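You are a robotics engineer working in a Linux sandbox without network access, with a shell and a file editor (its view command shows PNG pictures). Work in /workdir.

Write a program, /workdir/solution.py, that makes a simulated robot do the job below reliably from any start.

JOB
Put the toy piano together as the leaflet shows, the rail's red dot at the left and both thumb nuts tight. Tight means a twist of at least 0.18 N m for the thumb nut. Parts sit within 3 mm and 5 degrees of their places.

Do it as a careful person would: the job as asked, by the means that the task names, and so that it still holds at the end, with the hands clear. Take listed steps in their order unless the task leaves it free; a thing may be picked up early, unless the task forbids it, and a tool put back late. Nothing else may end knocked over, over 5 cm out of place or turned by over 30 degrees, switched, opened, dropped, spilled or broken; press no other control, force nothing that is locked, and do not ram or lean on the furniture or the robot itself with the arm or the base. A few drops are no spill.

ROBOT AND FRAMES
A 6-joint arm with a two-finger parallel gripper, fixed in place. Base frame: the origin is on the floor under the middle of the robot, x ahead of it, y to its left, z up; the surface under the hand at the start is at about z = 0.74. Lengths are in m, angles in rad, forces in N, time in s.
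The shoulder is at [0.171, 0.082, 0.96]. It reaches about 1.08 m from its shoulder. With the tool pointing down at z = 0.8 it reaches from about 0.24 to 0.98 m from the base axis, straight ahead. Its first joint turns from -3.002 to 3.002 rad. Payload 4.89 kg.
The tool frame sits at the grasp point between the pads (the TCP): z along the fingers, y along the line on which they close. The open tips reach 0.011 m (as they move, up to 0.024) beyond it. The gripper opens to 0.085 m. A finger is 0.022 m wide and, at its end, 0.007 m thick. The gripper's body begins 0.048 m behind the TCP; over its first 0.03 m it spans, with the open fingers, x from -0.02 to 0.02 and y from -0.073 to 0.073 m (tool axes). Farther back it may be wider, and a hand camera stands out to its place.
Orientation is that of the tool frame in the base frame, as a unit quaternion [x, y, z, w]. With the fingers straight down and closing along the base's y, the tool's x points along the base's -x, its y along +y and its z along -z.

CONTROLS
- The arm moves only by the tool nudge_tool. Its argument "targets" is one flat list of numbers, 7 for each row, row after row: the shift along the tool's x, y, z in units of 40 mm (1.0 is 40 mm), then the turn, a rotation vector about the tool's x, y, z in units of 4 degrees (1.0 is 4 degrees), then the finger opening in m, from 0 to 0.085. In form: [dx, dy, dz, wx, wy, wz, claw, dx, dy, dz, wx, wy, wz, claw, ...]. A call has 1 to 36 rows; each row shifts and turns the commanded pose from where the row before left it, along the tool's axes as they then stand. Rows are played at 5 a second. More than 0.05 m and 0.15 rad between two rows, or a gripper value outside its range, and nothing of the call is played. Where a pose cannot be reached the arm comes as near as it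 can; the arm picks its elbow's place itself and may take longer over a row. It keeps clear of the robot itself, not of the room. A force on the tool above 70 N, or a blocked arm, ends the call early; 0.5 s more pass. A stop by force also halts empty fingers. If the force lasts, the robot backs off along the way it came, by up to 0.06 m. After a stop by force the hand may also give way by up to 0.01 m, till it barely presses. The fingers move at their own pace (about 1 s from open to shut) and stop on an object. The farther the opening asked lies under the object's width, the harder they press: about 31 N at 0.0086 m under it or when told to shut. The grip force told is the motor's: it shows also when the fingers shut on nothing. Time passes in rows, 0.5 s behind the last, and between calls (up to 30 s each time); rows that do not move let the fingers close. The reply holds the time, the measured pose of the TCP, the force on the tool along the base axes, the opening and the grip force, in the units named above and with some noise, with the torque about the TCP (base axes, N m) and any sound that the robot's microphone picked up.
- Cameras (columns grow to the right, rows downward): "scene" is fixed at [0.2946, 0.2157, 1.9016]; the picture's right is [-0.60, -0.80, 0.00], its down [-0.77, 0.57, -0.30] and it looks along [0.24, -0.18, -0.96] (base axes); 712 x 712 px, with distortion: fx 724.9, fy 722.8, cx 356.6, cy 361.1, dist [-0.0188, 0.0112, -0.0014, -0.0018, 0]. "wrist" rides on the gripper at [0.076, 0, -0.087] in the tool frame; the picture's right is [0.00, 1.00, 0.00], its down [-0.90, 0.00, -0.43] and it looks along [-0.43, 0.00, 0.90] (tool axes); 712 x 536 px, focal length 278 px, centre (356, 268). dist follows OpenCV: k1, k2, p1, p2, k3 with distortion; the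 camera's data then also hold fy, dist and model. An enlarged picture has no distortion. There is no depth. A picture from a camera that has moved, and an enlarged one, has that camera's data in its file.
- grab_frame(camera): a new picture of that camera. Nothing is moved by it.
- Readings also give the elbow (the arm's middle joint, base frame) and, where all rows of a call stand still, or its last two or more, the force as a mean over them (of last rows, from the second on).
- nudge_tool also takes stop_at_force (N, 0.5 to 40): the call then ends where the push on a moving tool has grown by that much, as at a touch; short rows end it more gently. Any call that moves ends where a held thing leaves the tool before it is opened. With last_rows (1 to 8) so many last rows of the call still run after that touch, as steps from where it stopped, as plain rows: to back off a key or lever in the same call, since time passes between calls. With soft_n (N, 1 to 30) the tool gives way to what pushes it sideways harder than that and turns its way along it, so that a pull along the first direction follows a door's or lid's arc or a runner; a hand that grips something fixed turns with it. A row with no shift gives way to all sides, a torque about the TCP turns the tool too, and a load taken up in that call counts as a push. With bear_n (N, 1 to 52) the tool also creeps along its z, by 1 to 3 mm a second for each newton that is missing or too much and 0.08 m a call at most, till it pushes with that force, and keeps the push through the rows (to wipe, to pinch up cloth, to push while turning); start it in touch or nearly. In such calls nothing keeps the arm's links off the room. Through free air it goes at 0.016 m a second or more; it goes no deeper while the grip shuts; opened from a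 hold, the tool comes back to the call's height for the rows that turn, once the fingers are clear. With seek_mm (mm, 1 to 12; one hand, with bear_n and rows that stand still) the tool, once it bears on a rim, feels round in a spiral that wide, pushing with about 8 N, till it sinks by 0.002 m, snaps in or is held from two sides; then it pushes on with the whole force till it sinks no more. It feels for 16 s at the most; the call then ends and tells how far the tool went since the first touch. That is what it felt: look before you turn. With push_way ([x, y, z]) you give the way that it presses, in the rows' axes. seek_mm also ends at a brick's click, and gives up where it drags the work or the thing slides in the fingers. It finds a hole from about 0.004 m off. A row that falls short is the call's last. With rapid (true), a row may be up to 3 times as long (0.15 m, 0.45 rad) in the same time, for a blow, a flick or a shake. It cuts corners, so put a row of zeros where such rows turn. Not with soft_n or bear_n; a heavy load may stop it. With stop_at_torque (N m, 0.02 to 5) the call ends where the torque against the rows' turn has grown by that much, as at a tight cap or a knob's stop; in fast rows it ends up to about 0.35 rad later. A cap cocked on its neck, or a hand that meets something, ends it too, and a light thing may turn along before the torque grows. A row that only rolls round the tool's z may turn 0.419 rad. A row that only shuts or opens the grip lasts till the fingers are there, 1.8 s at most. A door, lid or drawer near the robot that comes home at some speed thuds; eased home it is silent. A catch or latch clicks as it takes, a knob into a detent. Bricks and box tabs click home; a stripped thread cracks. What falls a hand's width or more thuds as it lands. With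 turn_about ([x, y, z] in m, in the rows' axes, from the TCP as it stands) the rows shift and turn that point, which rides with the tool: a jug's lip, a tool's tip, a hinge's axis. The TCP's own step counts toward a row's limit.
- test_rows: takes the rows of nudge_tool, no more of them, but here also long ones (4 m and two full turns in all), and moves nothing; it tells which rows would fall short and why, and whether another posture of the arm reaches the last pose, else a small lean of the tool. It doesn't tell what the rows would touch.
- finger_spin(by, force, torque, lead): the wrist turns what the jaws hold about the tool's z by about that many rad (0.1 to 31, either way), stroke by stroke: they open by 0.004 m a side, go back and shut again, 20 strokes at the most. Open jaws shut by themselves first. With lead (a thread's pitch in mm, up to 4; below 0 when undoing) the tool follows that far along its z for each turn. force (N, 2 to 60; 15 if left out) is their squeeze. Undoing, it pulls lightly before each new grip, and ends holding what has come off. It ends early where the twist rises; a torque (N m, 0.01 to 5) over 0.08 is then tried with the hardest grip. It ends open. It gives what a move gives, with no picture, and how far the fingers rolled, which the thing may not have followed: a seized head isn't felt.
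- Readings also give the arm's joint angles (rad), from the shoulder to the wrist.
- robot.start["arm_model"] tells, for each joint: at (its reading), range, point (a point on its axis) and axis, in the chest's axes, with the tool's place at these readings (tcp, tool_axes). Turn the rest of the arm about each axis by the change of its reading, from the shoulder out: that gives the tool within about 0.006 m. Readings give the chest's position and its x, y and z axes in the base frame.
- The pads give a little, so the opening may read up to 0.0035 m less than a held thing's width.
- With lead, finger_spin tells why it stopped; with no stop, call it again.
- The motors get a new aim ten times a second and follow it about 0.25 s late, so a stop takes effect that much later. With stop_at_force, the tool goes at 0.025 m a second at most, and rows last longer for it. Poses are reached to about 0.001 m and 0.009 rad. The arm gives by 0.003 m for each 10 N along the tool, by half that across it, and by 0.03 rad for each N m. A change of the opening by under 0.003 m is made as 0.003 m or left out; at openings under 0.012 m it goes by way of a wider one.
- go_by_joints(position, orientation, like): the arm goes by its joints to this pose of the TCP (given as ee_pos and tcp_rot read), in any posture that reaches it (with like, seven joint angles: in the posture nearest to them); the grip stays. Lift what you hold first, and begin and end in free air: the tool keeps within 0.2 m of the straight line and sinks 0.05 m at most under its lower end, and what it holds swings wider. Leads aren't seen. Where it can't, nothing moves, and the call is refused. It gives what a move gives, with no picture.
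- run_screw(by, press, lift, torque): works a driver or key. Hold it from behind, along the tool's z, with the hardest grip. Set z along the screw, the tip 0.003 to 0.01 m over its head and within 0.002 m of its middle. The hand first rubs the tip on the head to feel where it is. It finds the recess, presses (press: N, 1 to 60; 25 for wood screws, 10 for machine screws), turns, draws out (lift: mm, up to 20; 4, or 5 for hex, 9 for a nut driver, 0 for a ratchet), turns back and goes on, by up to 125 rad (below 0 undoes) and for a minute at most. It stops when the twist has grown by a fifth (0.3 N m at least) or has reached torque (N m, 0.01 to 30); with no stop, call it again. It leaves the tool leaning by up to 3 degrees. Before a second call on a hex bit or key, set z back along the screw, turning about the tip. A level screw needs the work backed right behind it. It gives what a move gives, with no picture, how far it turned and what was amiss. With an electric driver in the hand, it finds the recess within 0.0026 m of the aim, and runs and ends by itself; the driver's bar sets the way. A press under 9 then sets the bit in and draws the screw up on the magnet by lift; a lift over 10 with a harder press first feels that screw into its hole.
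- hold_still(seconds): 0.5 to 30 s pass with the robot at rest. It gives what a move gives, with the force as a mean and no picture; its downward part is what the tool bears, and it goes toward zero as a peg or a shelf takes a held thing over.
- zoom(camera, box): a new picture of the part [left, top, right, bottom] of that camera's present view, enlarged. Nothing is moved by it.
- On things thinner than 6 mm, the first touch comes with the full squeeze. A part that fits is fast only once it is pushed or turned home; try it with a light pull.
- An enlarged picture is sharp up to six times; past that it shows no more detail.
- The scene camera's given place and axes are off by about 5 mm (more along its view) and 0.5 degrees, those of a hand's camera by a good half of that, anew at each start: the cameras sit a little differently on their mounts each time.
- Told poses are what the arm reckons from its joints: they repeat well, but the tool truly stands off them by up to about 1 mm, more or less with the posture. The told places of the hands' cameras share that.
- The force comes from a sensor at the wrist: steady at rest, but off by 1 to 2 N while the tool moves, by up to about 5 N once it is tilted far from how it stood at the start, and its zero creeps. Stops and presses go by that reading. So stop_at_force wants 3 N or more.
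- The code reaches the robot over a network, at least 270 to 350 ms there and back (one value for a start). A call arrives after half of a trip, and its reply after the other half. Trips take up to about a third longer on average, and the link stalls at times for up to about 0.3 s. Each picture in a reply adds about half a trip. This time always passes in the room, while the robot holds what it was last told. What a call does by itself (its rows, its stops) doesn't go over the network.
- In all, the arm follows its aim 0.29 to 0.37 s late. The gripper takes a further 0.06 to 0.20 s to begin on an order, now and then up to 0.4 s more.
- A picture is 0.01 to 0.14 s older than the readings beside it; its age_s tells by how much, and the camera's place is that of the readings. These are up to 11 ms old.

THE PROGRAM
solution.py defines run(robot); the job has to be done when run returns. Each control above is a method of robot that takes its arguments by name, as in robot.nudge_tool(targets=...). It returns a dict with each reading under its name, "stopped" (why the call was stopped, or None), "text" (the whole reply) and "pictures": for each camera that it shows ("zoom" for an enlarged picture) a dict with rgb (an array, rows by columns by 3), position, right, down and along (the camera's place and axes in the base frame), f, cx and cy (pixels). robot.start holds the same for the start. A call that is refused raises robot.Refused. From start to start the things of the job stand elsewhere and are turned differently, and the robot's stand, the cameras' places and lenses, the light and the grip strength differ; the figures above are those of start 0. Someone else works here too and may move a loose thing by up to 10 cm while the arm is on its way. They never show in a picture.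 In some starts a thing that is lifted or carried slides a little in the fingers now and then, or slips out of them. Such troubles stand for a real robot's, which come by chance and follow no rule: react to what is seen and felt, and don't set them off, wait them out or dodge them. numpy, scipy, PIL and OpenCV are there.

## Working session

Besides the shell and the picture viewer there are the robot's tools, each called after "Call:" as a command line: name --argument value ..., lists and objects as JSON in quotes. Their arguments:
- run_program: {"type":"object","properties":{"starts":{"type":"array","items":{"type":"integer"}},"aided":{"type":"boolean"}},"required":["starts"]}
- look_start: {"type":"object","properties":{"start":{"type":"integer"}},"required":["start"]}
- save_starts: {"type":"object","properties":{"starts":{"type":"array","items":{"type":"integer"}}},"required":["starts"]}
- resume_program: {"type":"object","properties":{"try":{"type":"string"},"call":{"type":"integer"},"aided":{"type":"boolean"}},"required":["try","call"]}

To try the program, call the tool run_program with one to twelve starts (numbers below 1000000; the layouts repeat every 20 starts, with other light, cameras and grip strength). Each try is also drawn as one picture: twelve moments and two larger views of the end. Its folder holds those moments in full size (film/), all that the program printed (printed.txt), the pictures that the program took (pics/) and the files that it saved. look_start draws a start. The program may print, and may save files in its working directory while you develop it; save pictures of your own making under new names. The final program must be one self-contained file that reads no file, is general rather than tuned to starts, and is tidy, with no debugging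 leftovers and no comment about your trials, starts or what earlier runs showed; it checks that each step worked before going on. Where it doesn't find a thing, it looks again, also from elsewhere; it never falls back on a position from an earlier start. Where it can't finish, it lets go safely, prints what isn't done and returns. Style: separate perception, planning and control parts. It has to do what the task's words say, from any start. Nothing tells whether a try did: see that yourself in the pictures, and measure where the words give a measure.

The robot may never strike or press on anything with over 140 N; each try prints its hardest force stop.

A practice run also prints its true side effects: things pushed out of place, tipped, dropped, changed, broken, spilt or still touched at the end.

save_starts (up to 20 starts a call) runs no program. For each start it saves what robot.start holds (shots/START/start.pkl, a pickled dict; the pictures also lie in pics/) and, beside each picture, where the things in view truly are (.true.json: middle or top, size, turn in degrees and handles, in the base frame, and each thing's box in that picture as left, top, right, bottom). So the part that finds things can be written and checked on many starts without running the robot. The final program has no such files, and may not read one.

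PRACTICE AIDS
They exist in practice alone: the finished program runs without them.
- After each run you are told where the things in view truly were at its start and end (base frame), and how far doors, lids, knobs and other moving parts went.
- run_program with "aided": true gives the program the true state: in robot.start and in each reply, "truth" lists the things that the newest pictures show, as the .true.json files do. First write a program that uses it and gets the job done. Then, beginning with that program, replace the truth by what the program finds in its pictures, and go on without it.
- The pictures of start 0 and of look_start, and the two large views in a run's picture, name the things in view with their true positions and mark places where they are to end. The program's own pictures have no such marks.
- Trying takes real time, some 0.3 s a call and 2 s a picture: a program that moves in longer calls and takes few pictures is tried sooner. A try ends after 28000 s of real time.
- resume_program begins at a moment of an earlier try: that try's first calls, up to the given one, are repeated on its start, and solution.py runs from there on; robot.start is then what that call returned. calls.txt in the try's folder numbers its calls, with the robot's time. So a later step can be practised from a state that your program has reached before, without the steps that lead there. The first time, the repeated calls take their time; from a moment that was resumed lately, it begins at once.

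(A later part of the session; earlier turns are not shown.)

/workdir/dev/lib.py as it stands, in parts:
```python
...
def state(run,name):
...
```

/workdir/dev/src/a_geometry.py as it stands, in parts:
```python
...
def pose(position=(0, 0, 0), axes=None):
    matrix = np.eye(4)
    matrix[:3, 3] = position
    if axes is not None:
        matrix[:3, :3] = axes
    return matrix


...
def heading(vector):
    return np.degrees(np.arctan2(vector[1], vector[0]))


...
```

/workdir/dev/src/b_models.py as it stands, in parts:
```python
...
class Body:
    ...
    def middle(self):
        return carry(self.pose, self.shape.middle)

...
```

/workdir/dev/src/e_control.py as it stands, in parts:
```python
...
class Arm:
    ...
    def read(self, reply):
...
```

View /tmp/v.png

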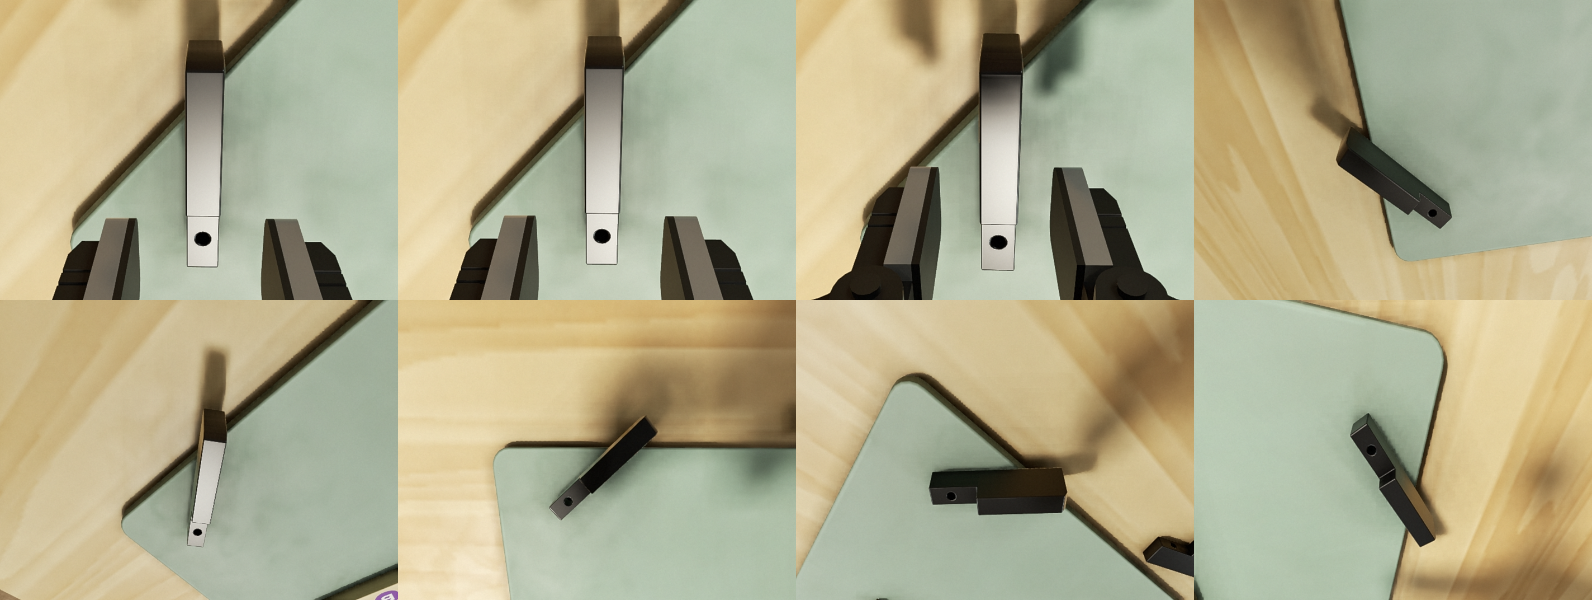

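```bash
cd /workdir; awk '/== sharp key 1/{c++} c>=1' runs/025_start307/notes.txt | grep "==\|SETBACK\|found\|lies" | cut -c1-150 | head -36; python3 - <<'E'
exec(open('/workdir/dev/lib.py').read())
for c in (613,798):
    fs=sorted(int(os.path.basename(f)[5:-4]) for f in glob.glob('runs/025_start307/shot_*.pkl')); c=min(x for x in fs if x>c)
    b=state('025_start307',c)
    for x in b.loose+[b.stand]: print(c,x.kind,x.middle.round(),round(heading(x.pose[:3,0])),x.pose[2,:3].round(1),round(x.worth,2))
im=Image.open('runs/025_start307/film.png'); im.crop((120,700,320,850)).resize((1000,750),Image.LANCZOS).save('/tmp/v.png')
E
```

```text
256 == sharp key 1
271 == sharp key 2
279 SETBACK-INJECT sharp key [234.0 -200.1 74.3]
279 SETBACK the part was let go (test)
296 found 1 of 1 sharp 0.79 [292.0 -220.0 4.0] [0.0 0.0 1.0]
304 SETBACK the part slipped out of the fingers
321 found 0 of 1
345 found 1 of 2 sharp 0.72 [-405.0 -145.0 -4.0] [-1.0 -0.0 0.0]
355 found 1 of 2 sharp 0.72 [-405.0 -147.0 -4.0] [-1.0 -0.0 0.0]
363 SETBACK the part slipped out of the fingers
380 found 1 of 2 sharp 0.72 [288.0 -233.0 -4.0] [1.0 -0.0 0.0]
404 found 2 of 3 sharp 0.72 [-405.0 -146.0 -4.0] [-1.0 -0.0 0.0] sharp 0.70 [289.0 -233.0 -4.0] [1.0 0.0 0.0]
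414 found 1 of 2 sharp 0.71 [-405.0 -147.0 -4.0] [-1.0 -0.0 0.0]
424 found 1 of 2 sharp 0.75 [288.0 -233.0 -4.0] [1.0 0.0 0.0]
434 found 0 of 1
444 found 0 of 1
454 found 0 of 1
464 found 0 of 1
474 found 1 of 1 sharp 0.50 [-56.0 -108.0 13.0] [-0.0 0.0 1.0]
491    STOP stopped in row 4: the force on the tool changed by as much as was asked; the commanded pose now lies on the row's line, as far along as th
501    STOP stopped in row 4: the force on the tool changed by as much as was asked; the commanded pose now lies on the row's line, as far along as th
506    STOP stopped in row 3: the force on the tool changed by as much as was asked; the commanded pose now lies on the row's line, as far along as th
511    STOP stopped in row 4: the force on the tool changed by as much as was asked; the commanded pose now lies on the row's line, as far along as th
515    STOP stopped in row 4: the force on the tool changed by as much as was asked; the commanded pose now lies on the row's line, as far along as th
523 == sharp key 3
534    STOP stopped in row 8: the force on the tool changed by as much as was asked; the commanded pose now lies on the row's line, as far along as th
537   lies sharp key 0.71 [0.1 0.8 0.1 -0.0 -0.0 -0.0]
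557 == sharp key 4
569    STOP stopped in row 9: the force on the tool changed by as much as was asked; the commanded pose now lies on the row's line, as far along as th
572   lies sharp key 0.93 [-0.9 -0.2 0.6 -0.0 0.1 0.6]
590    STOP stopped in row 4: the force on the tool changed by as much as was asked; the commanded pose now lies on the row's line, as far along as th
613 == sharp key 5
615 SETBACK the sharp key isn't where it was
632 found 0 of 1
656 found 0 of 1
656 found 1 of 1 music 0.84 [-240.0 50.0 38.0] [-0.0 -0.0 1.0]
615 thumb nut [ 900. -326.  757.] 150 [0. 0. 1.] 0.84
615 thumb nut [ 977. -232.  757.] -46 [-0. -0.  1.] 0.81
615 music rest [ 808. -355.  788.] -135 [-0. -0.  1.] 0.65
615 rail [ 450. -749.  757.] -141 [0. 0. 1.] 0.97
615 sharp key [ 567. -374.  763.] 135 [-0.  0.  1.] 0.5
615 stand [ 808. -355.  755.] -135 [-0. -0.  1.] 0.0
800 music rest [ 808. -355.  787.] -135 [ 0. -0.  1.] 0.83
800 rail [ 450. -749.  757.] -141 [0. 0. 1.] 0.96
800 thumb nut [ 901. -326.  757.] 150 [0. 0. 1.] 0.84
800 thumb nut [ 977. -231.  757.] -46 [-0. -0.  1.] 0.79
800 sharp key [ 770. -311.  763.] 165 [ 0. -0.  1.] 0.52
800 stand [ 808. -355.  755.] -135 [-0. -0.  1.] 0.0
```

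View /tmp/v.png

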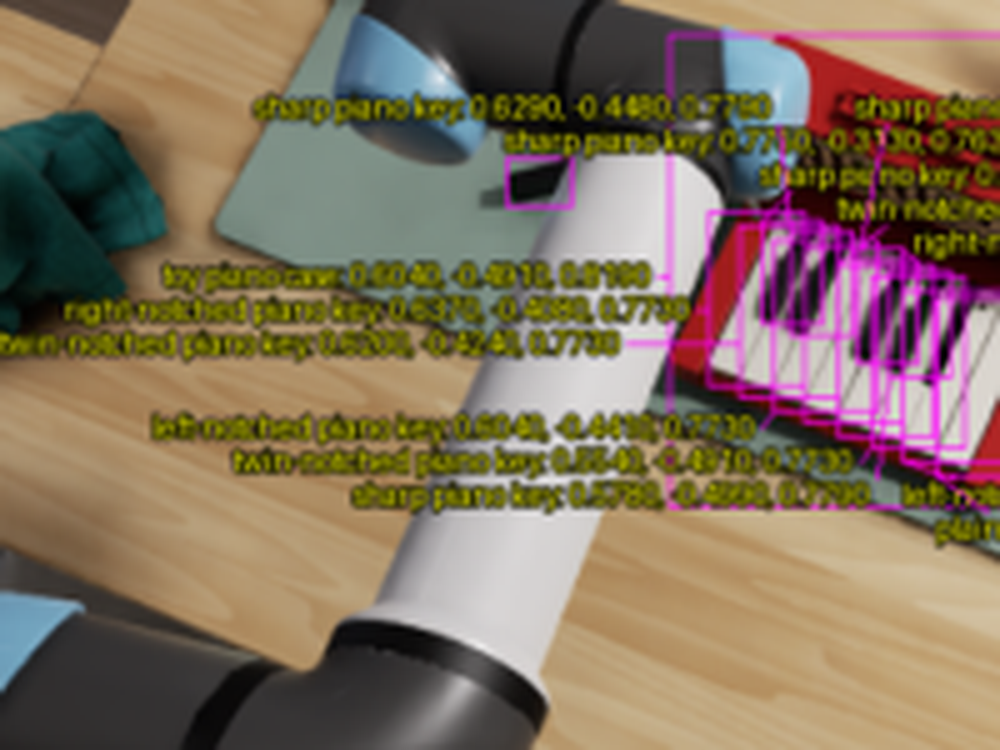

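```bash
cd /workdir/dev; wc -l src/*.py; cat src/f_job.py
```

```text
   173 src/a_geometry.py
   170 src/b_models.py
   231 src/c1_fitting.py
   349 src/c2_finding.py
   118 src/c3_strays.py
   200 src/d1_routes.py
   399 src/d2_grips.py
   144 src/e_control.py
   495 src/f_job.py
  2279 total


class Carrier:
    """Takes the hand, and the part in it, about the bench."""

    def __init__(self, robot):
        self.arm, self.router = Arm(robot), Router(Kinematics(robot.start))
        self.bench, self.load, self.width = Bench(), None, None

    @property
    def held(self):
        """The load where it is now."""
        return Body(self.load.kind, self.arm.tool @ self.load.pose)

    def gauge(self, claw=None):
        """A function that tells the clearance of the hand, as it is or opened to claw, and of its load at a pose."""
        opening = self.width if self.load else self.arm.opening if claw is None else claw
        return functools.partial(self.router.room, opening=opening, obstacles=self.bench.obstacles(), load=self.load)

    def try_to_go(self, target, claw=None):
        """Tells whether there was a route that the arm could follow."""
        arm = self.arm
        rooms = [self.gauge()] + [self.gauge(claw)] * (claw is not None and abs(claw - arm.opening) > 2)
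        legs = self.router.route(arm.tool, arm.joints, target, rooms, self.bench.obstacles())
        arrived = legs and arm.travel(legs, 0.7 if self.load else 1.0, claw)
        if legs and arm.stopped:
            raise Setback(f"stopped on the way: {arm.stopped}")
        return bool(arrived)

    def go(self, target, claw=None):
        if not self.try_to_go(target, claw):
            raise Setback("there is no route")

    def rise(self, height, pace):
        """Tells whether nothing was in the way."""
        arm = self.arm
        leg = self.router.lift(arm.tool, arm.joints, arm.tool[2, 3] + height, self.gauge())
        return leg is not None and arm.travel([leg], pace)

    def photograph(self, points):
        """An enlarged view of the points."""
        return self.arm.photograph(framing(self.arm.tool, points), self.width)

    def view_from_afar(self, point, distance, facing, lean):
        """Brings the camera to bear on a point, that way or else from the robot's side. Tells whether it could."""
        outward, obstacles = self.router.kinematics.bearing(point), self.bench.obstacles()
        ways = ((facing, lean), (facing + 20, lean), (outward, 8), (outward, 18), (outward, 30))
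        tools = (aimed(point, distance + farther, *way) for way in ways for farther in (0, 45, 90))
        return any(self.router.room(tool, FULL_OPENING, obstacles, enough=25) >= 25
                   and self.try_to_go(tool, FULL_OPENING) for tool in tools)

    def views_around(self, points, distance, ways):
        """Enlarged views of the points from each way (degrees aside from the player's side, lean) that is open."""
        middle, facing = (points.min(axis=0) + points.max(axis=0)) / 2, heading(self.bench.case.pose[:3, 1])
        views = [self.photograph(points) for aside, lean in ways
                 if self.view_from_afar(middle, distance, facing + aside, lean)]
        if not views:
            raise Setback("the camera can't be brought to bear")
        return views


# =============================================================================
# The job: looking for the parts, fitting them, and what to do after a setback.
# =============================================================================

class Scout:
    """Looks for things and keeps the bench up to date."""

    STATIONS = [(x, y, 0) for y, xs in ((-230, (-390, -130, 130, 390)), (-80, (480, 240, -240, -480)),
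                                        (70, (-390, -190, 190, 390))) for x in xs]
    THREE_SIDES = ((0, 0), (-60, 28), (60, 28))
    FIVE_SIDES = ((-100, 22), (-40, 28), (0, 0), (40, 28), (100, 22))
    CALIBRATION_WAYS = ((0, 5), (-65, 10), (0, 28), (65, 10), (0, -17))

    def __init__(self, carrier):
        self.carrier, self.arm, self.bench = carrier, carrier.arm, carrier.bench
        self.survey_ways = itertools.cycle(((0, -5), (45, 8), (-45, 8)))

    def spot_case(self):
        """The case as seen from high up, or None."""
        views = []
        for bearing in (-25, -70, 20, 65):
            if self.carrier.view_from_afar(carry(turn(Z, bearing), (650, 0, TABLE_HEIGHT)), 600, bearing, -5):
                views.append(self.arm.photograph())
                case = find_case(views)
                if case:
                    return case
        return None

    def find_piano(self):
        """Measures the case, and the lens with it, from five sides."""
        bench, lens = self.bench, self.arm.lens
        for _ in range(3):
            lens.offset = np.eye(4)
            bench.case = self.spot_case()
            if bench.case:
                views = self.carrier.views_around(bench.case.corners, 280, self.CALIBRATION_WAYS)
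                bench.case = calibrate(bench.case, views, lens)
                note("case", merit(bench.case, views, ()), difference(np.eye(4), lens.offset))
                if merit(bench.case, views, ()) > 0.6:
                    return
        raise Setback("the piano's case wasn't found")

    def follow_piano(self):
        """Finds where the piano stands now; a light push is enough to shift it."""
        bench = self.bench
        views = self.carrier.views_around(bench.case.corners, 280, self.THREE_SIDES)
        for shoved in (False, True):
            piano = relocate(bench.piano, views) if shoved else bench.piano
            piano = search(piano, views, bench.loose, (2, 2, 0.3, 0.02, 0.02, 1), pose(piano.middle), 3)
            note("piano", piano.worth, difference(bench.case.pose, piano.pose))
            if piano.worth > LIKELY:
                bench.case = Body("case", piano.pose)
                return
        raise Setback("the piano isn't where it was")

    def survey(self):
        """Looks over the whole bench for the loose parts, each time from another side, and closely at doubtful ones."""
        bench, views = self.bench, []
        aside, lean = next(self.survey_ways)
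        for station in carry(bench.case.pose, self.STATIONS):
            if self.carrier.view_from_afar(station, 330, heading(bench.case.pose[:3, 1]) + aside, lean):
                views.append(self.arm.photograph(CLEAR_VIEW))
        bench.mat = bench.mat or find_mat(views, bench.case)
        self.update(list(bench.loose), Chart(bench.case.pose, (-580, 580), (-340, 170), 1.5), views)
        for body in list(bench.loose):
            if body in bench.loose and doubtful(body):
                self.inspect(body.middle, 45)
        bench.stand = bench.stand or first(stand for body in bench.loose for stand in with_stand(body))

    def inspect(self, point, radius):
        """Looks closely, from five sides, at what lies within radius of a point."""
        bench = self.bench
        ground = bench.case.pose @ pose(carry(inverse(bench.case.pose), point) * (1, 1, 0))
        near = [body for body in bench.loose if np.linalg.norm((body.middle - point)[:2]) < radius]
        scene = np.vstack([carry(ground, prism(ring(0, 0, radius + 30), [10], 2))] + [body.corners for body in near])
        views = self.carrier.views_around(scene, 155 + radius, self.FIVE_SIDES)
        span = (-radius - 70, radius + 70)
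        self.update(near, Chart(ground, span, span, 1.5), views, closely=len(views) > 2)

    def comb(self):
        """Inspects the piano and then the whole bench, until nothing is missing."""
        for point in carry(self.bench.case.pose, [(0, -30, 0), *sorted(self.STATIONS, key=np.linalg.norm)]):
            if not self.bench.complete:
                self.inspect(point, 110)

    def update(self, bodies, chart, views, closely=False):
        """Checks the known bodies against the views, then searches the chart for the missing and the doubtful."""
        bench, doubts = self.bench, []
        for body in bodies:
            bench.loose.remove(body)
            near = best_views(body.middle, views, bench.solids(), 3)
            seen = bench.witness(near).recheck(body) if near else body
            if seen:
                (doubts if doubtful(seen) else bench.loose).append(seen)
        for family in FAMILIES:
            count = bench.missing(family)
            if count > 0:
                others = bench.solids(without=[bench.stand] * ("music rest" in family.kinds))
                believed = [body for body in doubts if body.kind in family.kinds]
                found = find_parts(family, count, chart, views, bench.mat, others, believed)
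                if closely and sum(body.worth > family.sure for body in found) < count:
                    found = credible(found + self.find_strays(family, chart, views, found), others)[:count]
                bench.loose += found
                note("found", len(found), "of", count, *[(b.kind[:5], b.worth, carry(inverse(bench.case.pose), b.middle).round(), b.pose[2, :3]) for b in found if count < 2 or doubtful(b)])

    def find_strays(self, family, chart, views, found):
        """Looks for a part of the family that lies anyhow, apart from those that were found beyond doubt."""
        bench = self.bench
        sure = [body for body in found if body.worth > family.sure]
        kinds = bench.absent([body.kind for body in sure]) & set(family.kinds)
        known = sure + [thing for thing in bench.obstacles() if thing.kind != "leaflet"]
        cloud = EdgeCloud(chart, 150 if chart.covers(bench.case.middle) else 80, views, known, family.hue)
        return find_stray(family, sorted(kinds), cloud, Witness(views, bench.solids() + sure, bench.mat))

    def look_at_seat(self, kind, place):
        """The part at a seat as it is seen from here or, in doubt, from three sides; None if it isn't seen."""
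        bench = self.bench
        seat = bench.seat(kind, place)
        found = find_at_seat(seat, [self.carrier.photograph(seat.corners)], bench.solids())
        note("  check", found and (found.worth, difference(seat.pose, found.pose)))
        if found is None or not is_home(found, seat):
            self.follow_piano()
            seat = bench.seat(kind, place)
            found = find_at_seat(seat, self.carrier.views_around(seat.corners, 200, self.THREE_SIDES), bench.solids())
            note("  check again", found and (found.worth, difference(seat.pose, found.pose)))
        return found


class Fitter:
    """Takes parts and puts them in their places."""

    THREAD_PITCH, NUT_TORQUE = 1.0, 0.235
    AIMS = ((0, 0), (0, 0), (0, -1), (-1, 0), (1, 0), (0, 1), (0, 0), (0, -2), (-2, 0), (2, 0), (0, 2), (0, 0))

    def __init__(self, carrier, scout):
        self.carrier, self.arm, self.bench, self.scout = carrier, carrier.arm, carrier.bench, scout
        self.planner = Planner(carrier.router, self.bench)
        self.scene = None

    def fetch(self, seat):
        """Ends holding a part for the seat. Keeps in scene the place where it last dealt with a part."""
        for _ in range(8):
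            self.scene = None
            move = self.planner.next_move(seat)
            if move is None:
                raise Setback(f"there is no {seat.kind} that can be taken")
            part, plan = move
            self.scene = part.middle
            if isinstance(plan, Drag):
                self.drag(part, plan)
                continue
            if not self.carrier.try_to_go(plan.tool @ shift(z=-Planner.STAND_OFF), plan.opening):
                self.planner.misses.append(plan.tool)
                continue
            view = self.carrier.photograph(part.corners)
            self.bench.loose.remove(part)
            seen = self.bench.witness([view]).recheck(part)
            note("seen", seen and (seen.kind, seen.worth, difference(part.pose, seen.pose)), plan.spot and plan.spot.pose[2, :3], plan.opening - plan.grip.width)
            if seen is None:
                raise Setback(f"the {part.kind} isn't where it was")
            same = min(alike(seen), key=lambda body: np.abs(difference(plan.body.pose, body.pose)[3:]).max())
            if not agree(same, plan.body, 10):
                self.bench.loose.append(seen)
                continue
            self.take(same, plan.grip, same.pose @ inverse(plan.body.pose) @ plan.tool)
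            if plan.spot is None:
                return
            self.set_down(plan.spot, measured=not plan.grip.rough)
        raise Setback(f"couldn't get hold of a {seat.kind}")

    def drag(self, part, plan):
        """Slides a part along under the shut fingertips, and sees where it has got to."""
        arm, carrier = self.arm, self.carrier
        carrier.go(raised(plan.tool, 35), 0)
        arm.feel(raised(plan.tool, 4), 4, 4)
        if not arm.feel(raised(plan.tool, -12), 3, 1):
            leg = between(arm.tool, pose(plan.way) @ arm.tool, int(np.linalg.norm(plan.way) / 3))
            arm.play(leg, bear_n=4, push_way=(-arm.tool[2, :3]).tolist())
        note("drag", plan.way, difference(plan.tool, arm.tool), arm.force)
        carrier.rise(50, 0.5)
        self.scout.inspect(part.middle + plan.way / 2, 70)

    def take(self, body, grip, tool):
        arm, carrier = self.arm, self.carrier
        if not arm.move(tool @ shift(z=-22), 0.6):
            self.give_up_on(tool, "the arm can't get there")
        arm.settle(tool @ shift(z=-22), 0.9)
        views, solids = [carrier.photograph(body.corners)], self.bench.solids()
        still = fit(body, views, solids, (1.5, 1.5, 0.5, 0.5, 0.5, 1), 5)
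        note("  still", merit(still, views, solids), difference(body.pose, still.pose))
        if merit(still, views, solids) < 0.4:
            raise Setback(f"the {body.kind} has been moved")
        if not arm.feel(tool, 8, 5):
            self.give_up_on(tool, "the fingers met something")
        arm.settle(tool, 0.9)
        off = difference(tool, arm.tool) * (1, 0, 1, 0, 1, 0)
        if not arm.grasp(grip.width, grip.rough):
            note("take", off, arm.opening - grip.width, arm.force)
            arm.grip(max(arm.opening, grip.width) + 8)
            self.give_up_on(tool, "the grip failed")
        note("take", grip.rough, off, arm.opening - grip.width, arm.force)
        carrier.load, carrier.width = Body(body.kind, inverse(grip.tool @ step(off))), grip.width
        if stands_over(self.bench.case, body.middle):
            self.ease_out(tool)
        if not carrier.rise(25, 0.3):
            raise Setback("the part can't be lifted")

    def ease_out(self, tool):
        """Lifts the load off the piano, unless it is caught there and would take the piano along."""
        arm, force = self.arm, self.arm.force
        arm.feel(raised(tool, 20), 4, 2)
        note("  ease", arm.force - force)
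        if arm.force[2] < min(force[2], 0) - 2:
            arm.move(tool, 0.2)
            self.let_go(4)
            self.give_up_on(tool, "the part is caught")

    def give_up_on(self, tool, why):
        """Backs away from a grip, which isn't tried again for this step."""
        self.planner.misses.append(tool)
        self.arm.move(self.arm.tool @ shift(z=-40), 0.5)
        raise Setback(why)

    def measure_load(self):
        """Finds how the load sits in the hand. Gives the view, which shows what is around the load too."""
        carrier = self.carrier
        around = box((-25, 25), (-25, 25), (-20, 0))
        view = carrier.photograph(np.vstack([carrier.held.corners + offset for offset in around]))
        held, pads = carrier.held, self.arm.tool @ shift(z=tip_reach(carrier.width) - 3)
        found = find_in_hand(held, view, self.bench.solids(), pads)
        note("  held", found.worth, difference(pads, found.pose @ inverse(held.pose) @ pads), self.arm.force)
        if found.worth < 0.4:
            raise Setback(f"the {held.kind} isn't seen in the hand")
        carrier.load = Body(held.kind, inverse(self.arm.tool) @ found.pose)
        return view

    def measure_case(self, view):
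        """Finds where the case stands now, as seen from the very posture in which the load goes in."""
        bench = self.bench
        others = [self.carrier.held, *bench.loose]
        frame = pose(self.carrier.held.middle, bench.case.pose[:3, :3])
        piano = search(bench.piano, [view], others, (1.2, 1.2, 0.3, 0.02, 0.02, 0.3), frame, 2)
        strength, share = support(piano, [view], others)
        note("  case", strength, share, difference(frame, piano.pose @ inverse(bench.case.pose) @ frame))
        if strength < 0.36:
            raise Setback("the case isn't where it was")
        bench.case = Body("case", piano.pose)

    def let_go(self, margin):
        """Opens the fingers by margin a side and draws them back."""
        arm, carrier = self.arm, self.carrier
        self.scene = carrier.held.middle
        arm.grip(carrier.width + 2 * margin)
        carrier.load = carrier.width = None
        arm.move(arm.tool @ shift(z=-45), 0.4)

    def set_down(self, spot, measured=True):
        """Leaves the load in the pose of spot, and sees how it has come to lie."""
        arm, carrier = self.arm, self.carrier
        carrier.go(raised(spot.pose @ inverse(carrier.load.pose), 25))
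        if measured:
            self.measure_load()
        tool = spot.pose @ inverse(carrier.load.pose)
        touched = not (arm.feel(raised(tool, 6), 4, 4) and arm.feel(raised(tool, -2 if measured else -8), 4, 1))
        note("  down", touched, difference(spot.pose, carrier.held.pose), arm.force)
        self.let_go(5)
        seen = self.bench.witness([carrier.photograph(spot.corners)]).recheck(spot)
        note("  lies", seen and (seen.kind, seen.worth, difference(spot.pose, seen.pose)))
        self.bench.loose += [seen] * bool(seen)
        if seen is None or seen.worth < 0.6 or not measured:
            self.scout.inspect(spot.middle, 45 + spot.shape.radius / 2)

    def put_aside(self):
        """Frees the hand: at a free spot if there is one, else on whatever is below."""
        arm, carrier = self.arm, self.carrier
        spot = self.planner.resting_place(carrier.held, Grip(inverse(carrier.load.pose), carrier.width))
        if spot and carrier.try_to_go(raised(spot.pose @ inverse(carrier.load.pose), 25)):
            self.set_down(spot, measured=False)
        else:
            arm.feel(raised(arm.tool, -400), 4, 4)
            self.let_go(5)

    def lower_into(self, place):
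        """Lowers the load onto its pins or into its slot, trying anew whenever it lands on an edge."""
        arm, carrier, bench = self.arm, self.carrier, self.bench
        way = INSERTIONS[carrier.load.kind]

        def over(height, aside=(0, 0)):
            x, y = way.play * np.array(aside)
            return bench.case.pose @ place @ shift(x, y - way.shy, height) @ inverse(carrier.load.pose)

        def heights():
            return carry(inverse(bench.case.pose @ place) @ carrier.held.pose, way.points)[:, 2]

        carrier.go(over(way.entry + 12))
        for attempt, aside in enumerate(self.AIMS):
            self.measure_case(self.measure_load())
            if heights().min() < way.entry - 1:
                arm.move(raised(arm.tool, way.entry + 1 - heights().min()), 0.3)
            if arm.feel(over(way.entry, aside), 6, 4):
                arm.settle(over(way.entry, aside), 0.5, carry(carrier.load.pose, way.points), 6)
                arm.feel(over(way.goal, aside), 4, 2)
                note("  low", carry(inverse(bench.case.pose @ place) @ carrier.held.pose, way.points) - way.points, arm.force, arm.torque)
                if (heights() >= way.enough).any() and heights().max() < way.entry - 3.6:
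                    arm.feel(over(way.goal, aside), 8, 2)
                    note("  push", heights(), arm.force)
            if (heights() < way.enough).all():
                self.measure_load()
                note("  verify", heights())
                if (heights() < way.enough + 1 + 0.3 * attempt).all():
                    return
            arm.move(raised(arm.tool, max(3, way.entry + 3 - heights().min())), 0.3)
        raise Setback(f"the {carrier.load.kind} doesn't go in")

    def screw_down(self, nut, place):
        """Runs a nut down its stud in light strokes that spare the piano's back, and tightens it."""
        arm, carrier = self.arm, self.carrier
        seat, grip = self.bench.case.pose @ place, fitting_grips("thumb nut")[0]
        height, middle = difference(seat, nut.pose)[2], -10 * np.sign(place[0, 3])
        if carrier.load is None:
            carrier.go(raised(seat @ grip.tool, height + 35), grip.width + 8)
            self.bench.loose.remove(nut)
        self.scene, carrier.load, carrier.width = nut.middle, None, None

        def open_at(roll):
            tool = raised(seat @ grip.tool, max(0, height)) @ turn(Z, roll)
            arm.grip(grip.width + 6)
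            arm.move(tool)
            arm.settle(tool, 0.7, tries=2)

        for _ in range(20):
            open_at(middle - 30)
            ran_free = arm.strokes(4, 60, grip.width - 3, grip.width + 6.5, 0.13)
            note("  strokes", ran_free, height, difference(seat @ grip.tool, arm.tool), arm.opening, arm.force, arm.torque * 100)
            height -= self.THREAD_PITCH * (4 if ran_free else 2) / 6
            if not ran_free:
                open_at(middle - 20)
                if arm.grasp(grip.width) and arm.twist(42, self.NUT_TORQUE):
                    arm.grip(grip.width + 7)
                    carrier.rise(45, 0.4)
                    return
        open_at(0)
        arm.move(raised(seat @ grip.tool, 45), 0.4)
        raise Setback("the thumb nut doesn't get tight")


class Job:
    """The leaflet's steps in their order, each one checked and, after a setback, tried again."""

    TRIES = 8

    def __init__(self, robot):
        self.carrier = Carrier(robot)
        self.arm, self.bench = self.carrier.arm, self.carrier.bench
        self.scout = Scout(self.carrier)
        self.fitter = Fitter(self.carrier, self.scout)

    def take_stock(self, surveys):
        for _ in range(surveys):
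            self.scout.survey()
            if self.bench.complete:
                return

    def fit_part(self, kind, place):
        bench, fitter = self.bench, self.fitter
        started = first(part for part in bench.loose if on_stud(part, bench.seat(kind, place)))
        if not started:
            fitter.fetch(bench.seat(kind, raised(place, 12 * (kind == "thumb nut"))))
            fitter.lower_into(place)
        if kind == "thumb nut":
            fitter.screw_down(started or self.carrier.held, place)
        else:
            fitter.let_go(2.5)
        found = self.scout.look_at_seat(kind, place)
        if found is None or not is_home(found, bench.seat(kind, place)):
            bench.loose += [found] * bool(found)
            raise Setback(f"the {kind} isn't home")
        bench.add_seated(kind, place)

    def free_hand(self):
        """Puts down what is held. Tells where a part was last dealt with, if anywhere."""
        carrier = self.carrier
        if carrier.load and self.arm.hold is None:
            self.fitter.scene, carrier.load, carrier.width = carrier.held.middle, None, None
        carrier.rise(40, 0.4)
        if carrier.load:
            self.fitter.put_aside()
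        return self.fitter.scene

    def recover(self, thoroughly):
        scene = self.free_hand()
        self.scout.follow_piano()
        if scene is not None:
            self.scout.inspect(scene, 110)
        if scene is None or thoroughly or not self.bench.complete:
            self.take_stock(1)
        if thoroughly:
            self.scout.comb()

    def carry_out(self, kind, place):
        """Tells whether the step was done."""
        self.fitter.planner.misses.clear()
        for attempt in range(self.TRIES):
            try:
                if attempt:
                    self.recover(thoroughly=attempt % 3 == 0)
                self.fit_part(kind, place)
                return True
            except Setback as setback:
                print(f"Setback with the {kind}: {setback}")
                note("SETBACK", setback)
        return False

    def withdraw(self):
        self.free_hand()
        self.carrier.rise(60, 0.6)


def run(robot):
    job = Job(robot)
    try:
        job.scout.find_piano()
        job.take_stock(2)
        dump(job.carrier, "survey")
        for _, kind, place in STEPS:
            note("==", _)
            if not job.carry_out(kind, place):
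                break
            dump(job.carrier, len(job.bench.seated))
        job.withdraw()
    except Setback as setback:
        print(f"Gave up: {setback}")
    left = [name for name, _, _ in STEPS[len(job.bench.seated):]]
    print("Not done: " + ", ".join(left) if left else "The piano is put together.")
```

```bash
cd /workdir/dev; cat src/c1_fitting.py src/c3_strays.py
```

```text
# =============================================================================
# Perception: fitting the models' edges to pictures from the hand's camera.
# =============================================================================

class Lens:
    """How the true camera stands off the told one."""

    def __init__(self):
        self.offset = np.eye(4)


class View:
    """One picture, with the camera's pose and the hand that took it."""

    def __init__(self, picture, opening, lens):
        self.rgb, self.lens = picture["rgb"], lens
        axes = nearest_rotation(np.c_[picture["right"], picture["down"], picture["along"]])
        self.told = pose(1000 * np.array(picture["position"]), axes)
        self.focal, self.centre = picture["f"], np.array([picture["cx"], picture["cy"]]) - 0.5
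        self.tool = self.told @ inverse(CAMERA_MOUNT)
        self.hand = hand_at(self.tool, opening, with_camera=False)

    @property
    def pose(self):
        return self.told @ self.lens.offset

    @property
    def eye(self):
        return self.pose[:3, 3]

    def project(self, points):
        local = carry(inverse(self.pose), points)
        return local[..., :2] / np.maximum(local[..., 2:], 1) * self.focal + self.centre

    def pixel_size(self, point):
        return max(10, (point - self.eye) @ self.pose[:3, 2]) / self.focal

    def frames(self, points):
        """Whether the points lie inside the picture."""
        pixels = self.project(points)
        return ((pixels > 3) & (pixels < np.array(self.rgb.shape[1::-1]) - 4)).all(axis=-1)

    def shows(self, points, obstacles=()):
        """Whether the points lie inside the picture and behind neither the hand nor an obstacle."""
        shown = self.frames(points)
        for body, margin in [(self.hand, 0.4)] + [(body, 0.3) for body in obstacles]:
            if shown.any():
                shown[shown] = ~body.hides(self.eye, points[shown], margin)
        return shown

    def colours(self, points, blur=0.6):
        """RGB at a 2-d array of points, smoothed over blur pixels."""
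        pixels = np.clip(self.project(points), 0, np.array(self.rgb.shape[1::-1]) - 1).astype(np.float32)
        margin = int(3 * blur) + 2
        low = np.maximum(pixels.min(axis=(0, 1)).astype(int) - margin, 0)
        high = pixels.max(axis=(0, 1)).astype(int) + margin
        patch = cv2.GaussianBlur(self.rgb[low[1]:high[1], low[0]:high[0]].astype(np.float32), (0, 0), blur)
        return cv2.remap(patch, pixels - low.astype(np.float32), None, cv2.INTER_LINEAR)


class Trace:
    """How sharply a picture changes across each visible edge point of a body, within reach on either side."""

    STEPS = 16

    def __init__(self, body, view, others, reach):
        shape, axes = body.shape, body.pose[:3, :3]
        points, along = carry(body.pose, shape.points), shape.along @ axes.T
        normals, sight = shape.normals @ axes.T, unit(points - view.eye)
        across = np.cross(sight, along)
        facing, crease = np.einsum("nij,nj->ni", normals, -sight), (normals[:, 0] * normals[:, 1]).sum(axis=1)
        blunt = (crease > 0.8) & (crease < 0.999) & (facing.min(axis=1) > 0)
        seen = (facing.max(axis=1) > 0.15) & ~blunt & (np.linalg.norm(across, axis=1) > 0.2)
        if seen.any():
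            seen[seen] = view.shows(points[seen], others)
        if seen.any():
            seen[seen] = ~body.hides(view.eye, points[seen] + 0.2 * normals[seen].sum(axis=1), 0.05)
        self.view, self.seen = view, seen
        self.points, self.across = points[seen], unit(across[seen])
        self.pixel = view.pixel_size(np.mean(self.points, axis=0) if seen.any() else body.middle)
        self.stride = max(reach / self.STEPS, self.pixel / 2)
        self.offsets = self.stride * np.arange(-self.STEPS, self.STEPS + 1)
        self.strength, self.weights = np.zeros((seen.sum(), len(self.offsets))), np.ones(seen.sum())
        if seen.any():
            self.measure(along[seen])
            self.weigh()

    def weigh(self):
        """Points on edges that run in a rare direction count for more."""
        flat = unit(self.across @ self.view.pose[:3, :2])
        samples = unit(ring(0, 0, 1, 36)[:18])
        likeness = (flat @ samples.T) ** 16
        crowd = (likeness @ likeness.sum(axis=0)) / likeness.sum(axis=1)
        self.weights = 1 / (crowd + 8)
        self.weights /= self.weights.mean()

    def measure(self, along):
        width = max(self.stride, self.pixel)
        half = round(width / self.stride)
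        offsets = self.stride * np.arange(-self.STEPS - 4 * half, self.STEPS + 4 * half + 1)
        line = self.points[:, None] + offsets[:, None] * self.across[:, None]
        lines = np.vstack([line + k * max(0.6, width) * along[:, None] for k in (-1, 0, 1)])
        colours = self.view.colours(lines, 0.6 * width / self.pixel).reshape(3, *line.shape).mean(axis=0)
        change = np.linalg.norm(colours[:, 2 * half:] - colours[:, :-2 * half], axis=2)
        beside = np.minimum(change[:, 6 * half:], change[:, :-6 * half])
        ridge = np.maximum(0, change[:, 3 * half:-3 * half] - beside)
        contrast = ridge / (colours[:, 4 * half:-4 * half].mean(axis=2) + 60)
        tallest = cv2.dilate(contrast, np.ones((1, 6 * half + 1)))
        self.strength = (contrast / (tallest + 1e-6)) ** 2 * tallest / (tallest + 0.06)

    def leverage(self, frame):
        """How far each point moves across its edge for a step, in the frame's axes."""
        arms = np.radians(np.cross(self.points - frame[:3, 3], self.across))
        return np.hstack([self.across @ frame[:3, :3], arms @ frame[:3, :3]])

    def at(self, moves):
        """The strength that each point (last axis) meets when it is moved."""
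        column = np.rint(moves / self.stride).astype(int) + self.STEPS
        inside = (column >= 0) & (column <= 2 * self.STEPS)
        return self.strength[np.arange(len(self.points)), np.clip(column, 0, 2 * self.STEPS)] * inside * self.weights

    def pull(self, moves, width):
        """Where the edges within about width (in strides) draw the moved points, and how firmly."""
        weights = self.strength * np.exp(-0.5 * ((self.offsets - moves[:, None]) / (width * self.stride)) ** 2)
        total = weights.sum(axis=1)
        firmness = self.weights * weights.max(axis=1, initial=0) ** 2 / (2 * self.stride + 0.3) ** 2
        return weights @ self.offsets / (total + 1e-9), firmness


def best_step(traces, levers, spread, reach):
    """The step that lays the most points on edges, by a random search that closes in."""
    random = np.random.default_rng(0)
    count = max(1, sum(len(lever) for lever in levers))
    information = sum(lever.T @ lever for lever in levers) / count / (reach / 2.5) ** 2 + np.diag(spread ** -2.0)
    mean, covariance = np.zeros(len(spread)), np.linalg.inv(information)
    for size in (1500, 500, 300, 200):
        steps = np.vstack([mean, random.multivariate_normal(mean, covariance, size)])
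        score = sum(trace.at(steps @ lever.T).sum(axis=1) for trace, lever in zip(traces, levers)) / count
        best = steps[np.argsort(0.004 * ((steps / spread) ** 2).sum(axis=1) - score)[:12]]
        mean, covariance = best[0], 0.6 * np.cov(best.T) + 0.1 * covariance
    return mean


def settled_step(traces, levers, spread, start, wanted):
    """The least-squares step near start; what the pictures leave open stays near the step wanted."""
    for width in (3, 2.5, 2, 2, 1.5, 1.5, 1.5):
        matrix, vector = np.diag(spread ** -2.0), wanted / spread ** 2
        for trace, lever in zip(traces, levers):
            goal, firmness = trace.pull(lever @ start, width)
            matrix, vector = matrix + lever.T * firmness @ lever, vector + lever.T * firmness @ goal
        start = np.linalg.solve(matrix, vector)
    return start


def fit(body, views, others, spread, reach, frame=None):
    """The body, moved to where its edges lie in the views.

    spread is how far it may be off along and about the axes of frame; reach is how far to look for edges.
    """
    frame = pose(body.middle) if frame is None else frame
    spread, moved, searching = np.array(spread, float), np.eye(4), True
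    while True:
        guess = Body(body.kind, frame @ moved @ inverse(frame) @ body.pose, body.shape)
        traces = [Trace(guess, view, others, reach) for view in views]
        levers = [trace.leverage(frame @ moved) for trace in traces]
        start = best_step(traces, levers, spread, reach) if searching else np.zeros(6)
        moved = moved @ step(settled_step(traces, levers, spread, start, difference(moved, np.eye(4))))
        if not searching and reach < max(2.0, 8 * min(trace.pixel for trace in traces)):
            return Body(body.kind, frame @ moved @ inverse(frame) @ body.pose, body.shape)
        reach, searching = reach / 2.5, reach > 12 and searching


def support(body, views, others):
    """The mean edge strength along the body's visible edges, and the share of its edge points that were seen."""
    traces = [Trace(body, view, others, 3.0) for view in views]
    middle = Trace.STEPS
    strengths = np.concatenate([trace.weights * trace.strength[:, middle - 1:middle + 2].max(axis=1) for trace in traces])
    return strengths.sum() / (len(strengths) + 5), np.any([trace.seen for trace in traces], axis=0).mean()


def spots_agree(body, views, others):
    """From -1 to 1: how well the body's visible spots show in the views."""
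    votes = []
    for view, (poor, rich, normal, sign) in itertools.product(views, body.shape.spots):
        points = carry(body.pose, [poor, rich])
        if body.pose[:3, :3] @ normal @ unit(view.eye - points[0]) > 0.25 and view.shows(points, others).all():
            blue = view.colours(points[None], max(0.4, 0.6 / view.pixel_size(points[0])))[0, :, 2]
            votes.append(sign * np.clip(6 * (blue[1] - blue[0]) / (blue[1] + 20) - 1, -1, 1))
    return np.mean(votes) if votes else 0.0


def merit(body, views, others):
    """How well the views bear out that the body lies just there: about 0.7 if so, under 0.4 if not."""
    strength, share = support(body, views, others)
    return strength * min(1, share / 0.15) + 0.08 * spots_agree(body, views, others)


def search(body, views, others, spread, frame, tries=10):
    """The best of several fits from scattered guesses. The nearer of two like fits wins."""
    random, spread = np.random.default_rng(0), np.array(spread, float)

    def attempt(start, scale, reach):
        guess = Body(body.kind, frame @ step(start) @ inverse(frame) @ body.pose, body.shape)
        found = fit(guess, views, others, scale * spread, reach, frame @ step(start))
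        moved = difference(frame, found.pose @ inverse(body.pose) @ frame)
        found.worth = merit(found, views, others)
        return found.worth - 0.006 * ((moved / spread) ** 2).sum() - 0.03 * (scale > 0.2), moved, found

    score = operator.itemgetter(0)
    best = max([attempt(np.zeros(6), 0.2, 3)]
               + [attempt(k / tries * spread * random.normal(size=6), 1, 8) for k in range(tries)], key=score)
    best = max([best] + [attempt(best[1] + 0.3 * spread * random.normal(size=6), 0.5, 5) for _ in range(tries // 2)],
               key=score)
    return best[2]


def calibrate(case, views, lens):
    """Fits the case's pose and the lens together, from views with the camera turned different ways."""
    case = fit(case, views, (), (12, 12, 6, 0.1, 0.1, 4), 30)
    spread = np.array([10, 10, 10, 0.05, 0.05, 3, 4, 4, 6, 0.6, 0.6, 0.6])
    for reach in (24, 18, 14, 10, 7, 5, 3, 3):
        frame = pose(case.middle)
        traces = [Trace(case, view, (), reach) for view in views]
        levers = [np.hstack([trace.leverage(frame), -trace.leverage(trace.view.pose)]) for trace in traces]
        upright = np.r_[0, 0, 0, np.degrees(np.cross(case.pose[:3, 2], Z))]
        change = settled_step(traces, levers, spread, np.zeros(12), np.r_[upright, difference(lens.offset, np.eye(4))])
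        case = Body("case", frame @ step(change[:6]) @ inverse(frame) @ case.pose)
        lens.offset = lens.offset @ step(change[6:])
    return case


# =============================================================================
# Perception: finding a part that has fallen and lies anyhow, on or against other things.
# =============================================================================

class EdgeCloud:
    """The points over a chart at which several views show the same edge, and which no known thing explains."""

    def __init__(self, chart, top, views, known, hue):
        self.corner = chart.frame @ shift(*chart.grid[0, 0, :2], -MAT_THICKNESS)
        self.cell = chart.cell
        layers = [self.layer(chart.points + height * Z, views, known, hue)
                  for height in np.arange(-MAT_THICKNESS, top, self.cell)]
        votes, depths = (np.array(layer).transpose(2, 1, 0) for layer in zip(*layers))
        cells = np.argwhere(np.abs(votes) > 0.52 * len(views))
        cells = cells[self.unrivalled(carry(self.corner, self.cell * cells), np.abs(votes[tuple(cells.T)]), views)]
        self.cells = cells[depths[tuple(cells.T)] > 2.5]
        edges = np.zeros(votes.shape, np.complex64)
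        edges[tuple(self.cells.T)] = -votes[tuple(self.cells.T)] / len(views)
        self.headings = np.degrees(np.angle(edges[tuple(self.cells.T)])) / 2
        edges = ndimage.gaussian_filter(edges, 1.1)
        self.edges, self.depths = np.pad(edges / (np.abs(edges) + 0.06), 1), np.pad(depths, 1, mode="edge")

    @staticmethod
    def unrivalled(points, votes, views):
        """Whether each point has the most votes on its sight lines, in most views."""
        wins = np.zeros(len(points))
        for view in views:
            pixels = tuple(np.clip(view.project(points).astype(int), 0, np.array(view.rgb.shape[1::-1]) - 1).T)
            most = np.zeros(view.rgb.shape[1::-1])
            np.maximum.at(most, pixels, votes)
            wins += votes > ndimage.maximum_filter(most, 5)[pixels] - 0.3
        return wins > len(views) / 2

    @staticmethod
    def layer(points, views, known, hue):
        """At each point, the sum of the views' edges as double-angle vectors, and the distance to known things."""
        votes, objections = np.zeros(points.shape[:2], complex), np.zeros(points.shape[:2])
        for view in views:
            colours, framed = view.colours(points, 0.8), view.frames(points)
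            objections += framed & ~ndimage.maximum_filter(hue(*tones(colours)), 5)
            shades = np.log(colours + 40)
            slopes = cv2.Scharr(shades, -1, 1, 0) + 1j * cv2.Scharr(shades, -1, 0, 1)
            edges = (slopes ** 2).sum(axis=2) / 32 ** 2
            size = np.abs(edges)
            crest = np.clip(size / (cv2.dilate(size, np.ones((3, 3))) + 1e-12) * 2 - 0.4, 0, 1)
            votes += edges / (size + 0.03 ** 2) * crest * framed
        depths = np.full(points.shape[:2], 5.0)
        for body in known:
            local = carry(inverse(body.pose), points)
            near = ((local > body.shape.low - 5) & (local < body.shape.high + 5)).all(axis=2)
            if near.any():
                depths[near] = np.minimum(depths[near], body.shape.distance(local[near]))
        return votes * (objections <= len(views) // 4), depths

    def score(self, poses, points, along):
        """How well edge points, moved by each pose, lie along the cloud's edges and just touch the known things."""
        turns = poses[:, :3, :3].transpose(0, 2, 1).astype(np.float32)
        cells = np.rint((points @ turns + poses[:, None, :3, 3]) / self.cell).astype(int) + 1
        cells = np.ravel_multi_index(tuple(np.moveaxis(cells, -1, 0)), self.edges.shape, mode="clip")
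        ways = along @ turns
        match = np.maximum(0, (self.edges.flat[cells] * (ways[..., 0] - 1j * ways[..., 1]) ** 2).real) ** 2
        depths = self.depths.flat[cells]
        return (match - 0.3 * np.clip(-1 - depths, 0, 3)).mean(axis=1) - 0.02 * np.maximum(0, depths.min(axis=1) - 2)

    def guesses(self, kind, count):
        """The count best poses of a part: an edge of it is laid along one of the cloud at random, then improved."""
        if not len(self.cells):
            return []
        random, shape, size = np.random.default_rng(0), SHAPES[kind], 60000
        chosen = random.permutation(len(shape.points))[:160]
        points = shape.points[chosen] - shape.middle
        score = functools.partial(self.score, points=points, along=shape.along[chosen])
        mine, theirs = random.integers(len(shape.points), size=size), random.integers(len(self.cells), size=size)
        along = shape.along[mine]
        aside = unit(np.cross(along, random.normal(size=(size, 3))))
        angles = np.c_[self.headings[theirs] + random.choice([0, 180], size), random.normal(0, 10, size)]
        poses = np.tile(np.eye(4), (size, 1, 1))
        poses[:, :3, :3] = (Rotation.from_euler("ZY", angles, degrees=True).as_matrix()
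                            @ np.stack([along, aside, np.cross(along, aside)], axis=1))
        arms = np.einsum("nij,nj->ni", poses[:, :3, :3], shape.points[mine] - shape.middle)
        poses[:, :3, 3] = self.cell * self.cells[theirs] - arms
        poses = poses[np.argsort(-score(poses))[:300]]
        radii = np.linalg.norm(np.cross(points[:, None], np.eye(3)), axis=2).max(axis=0)
        for reach in (4, 3, 3, 2, 2, 1.5, 1, 1):
            steps = np.tile(np.eye(4), (40, 1, 1))
            steps[1:, :3, 3] = random.normal(0, reach / 2, (39, 3)) * np.sqrt(radii.max() / radii)
            steps[1:, :3, :3] = Rotation.from_rotvec(random.normal(0, reach / 2, (39, 3)) / radii).as_matrix()
            rivals = poses[:, None] @ steps
            best = score(rivals.reshape(-1, 4, 4)).reshape(len(poses), -1).argmax(axis=1)
            poses = rivals[np.arange(len(poses)), best]
        bodies = []
        for where in poses[np.argsort(-score(poses))]:
            body = Body(kind, self.corner @ where @ pose(-shape.middle))
            if len(bodies) < count and not any(agree(body, other, 6) for other in bodies):
                bodies.append(body)
        return bodies


def find_stray(family, kinds, cloud, witness):
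    """As a list, the part of one of these kinds that explains the cloud best, if any does so well."""
    def fitted(guess):
        body = fit(guess, witness.views, witness.others, (2, 2, 2, 5, 3, 3), 5, lying_frame(guess))
        body.worth = witness.worth(body)
        return body

    worth = operator.attrgetter("worth")
    best = max((fitted(guess) for kind in kinds for guess in cloud.guesses(kind, 12)), key=worth, default=None)
    if best is None:
        return []
    if best.worth < family.sure:
        lengthwise = np.eye(3)[(best.shape.high - best.shape.low).argmax()] * best.shape.radius
        best = max([best] + [fitted(Body(rival.kind, rival.pose @ pose(share * lengthwise)))
                             for rival in variants(best) if rival.kind == best.kind
                             for share in (-0.65, -0.3, 0.3, 0.65)], key=worth)
    best = witness.best_guess([best], (1.5, 1.5, 1.5, 3, 2, 2), 4)
    return [best] * int(best.worth > 0.58)
```

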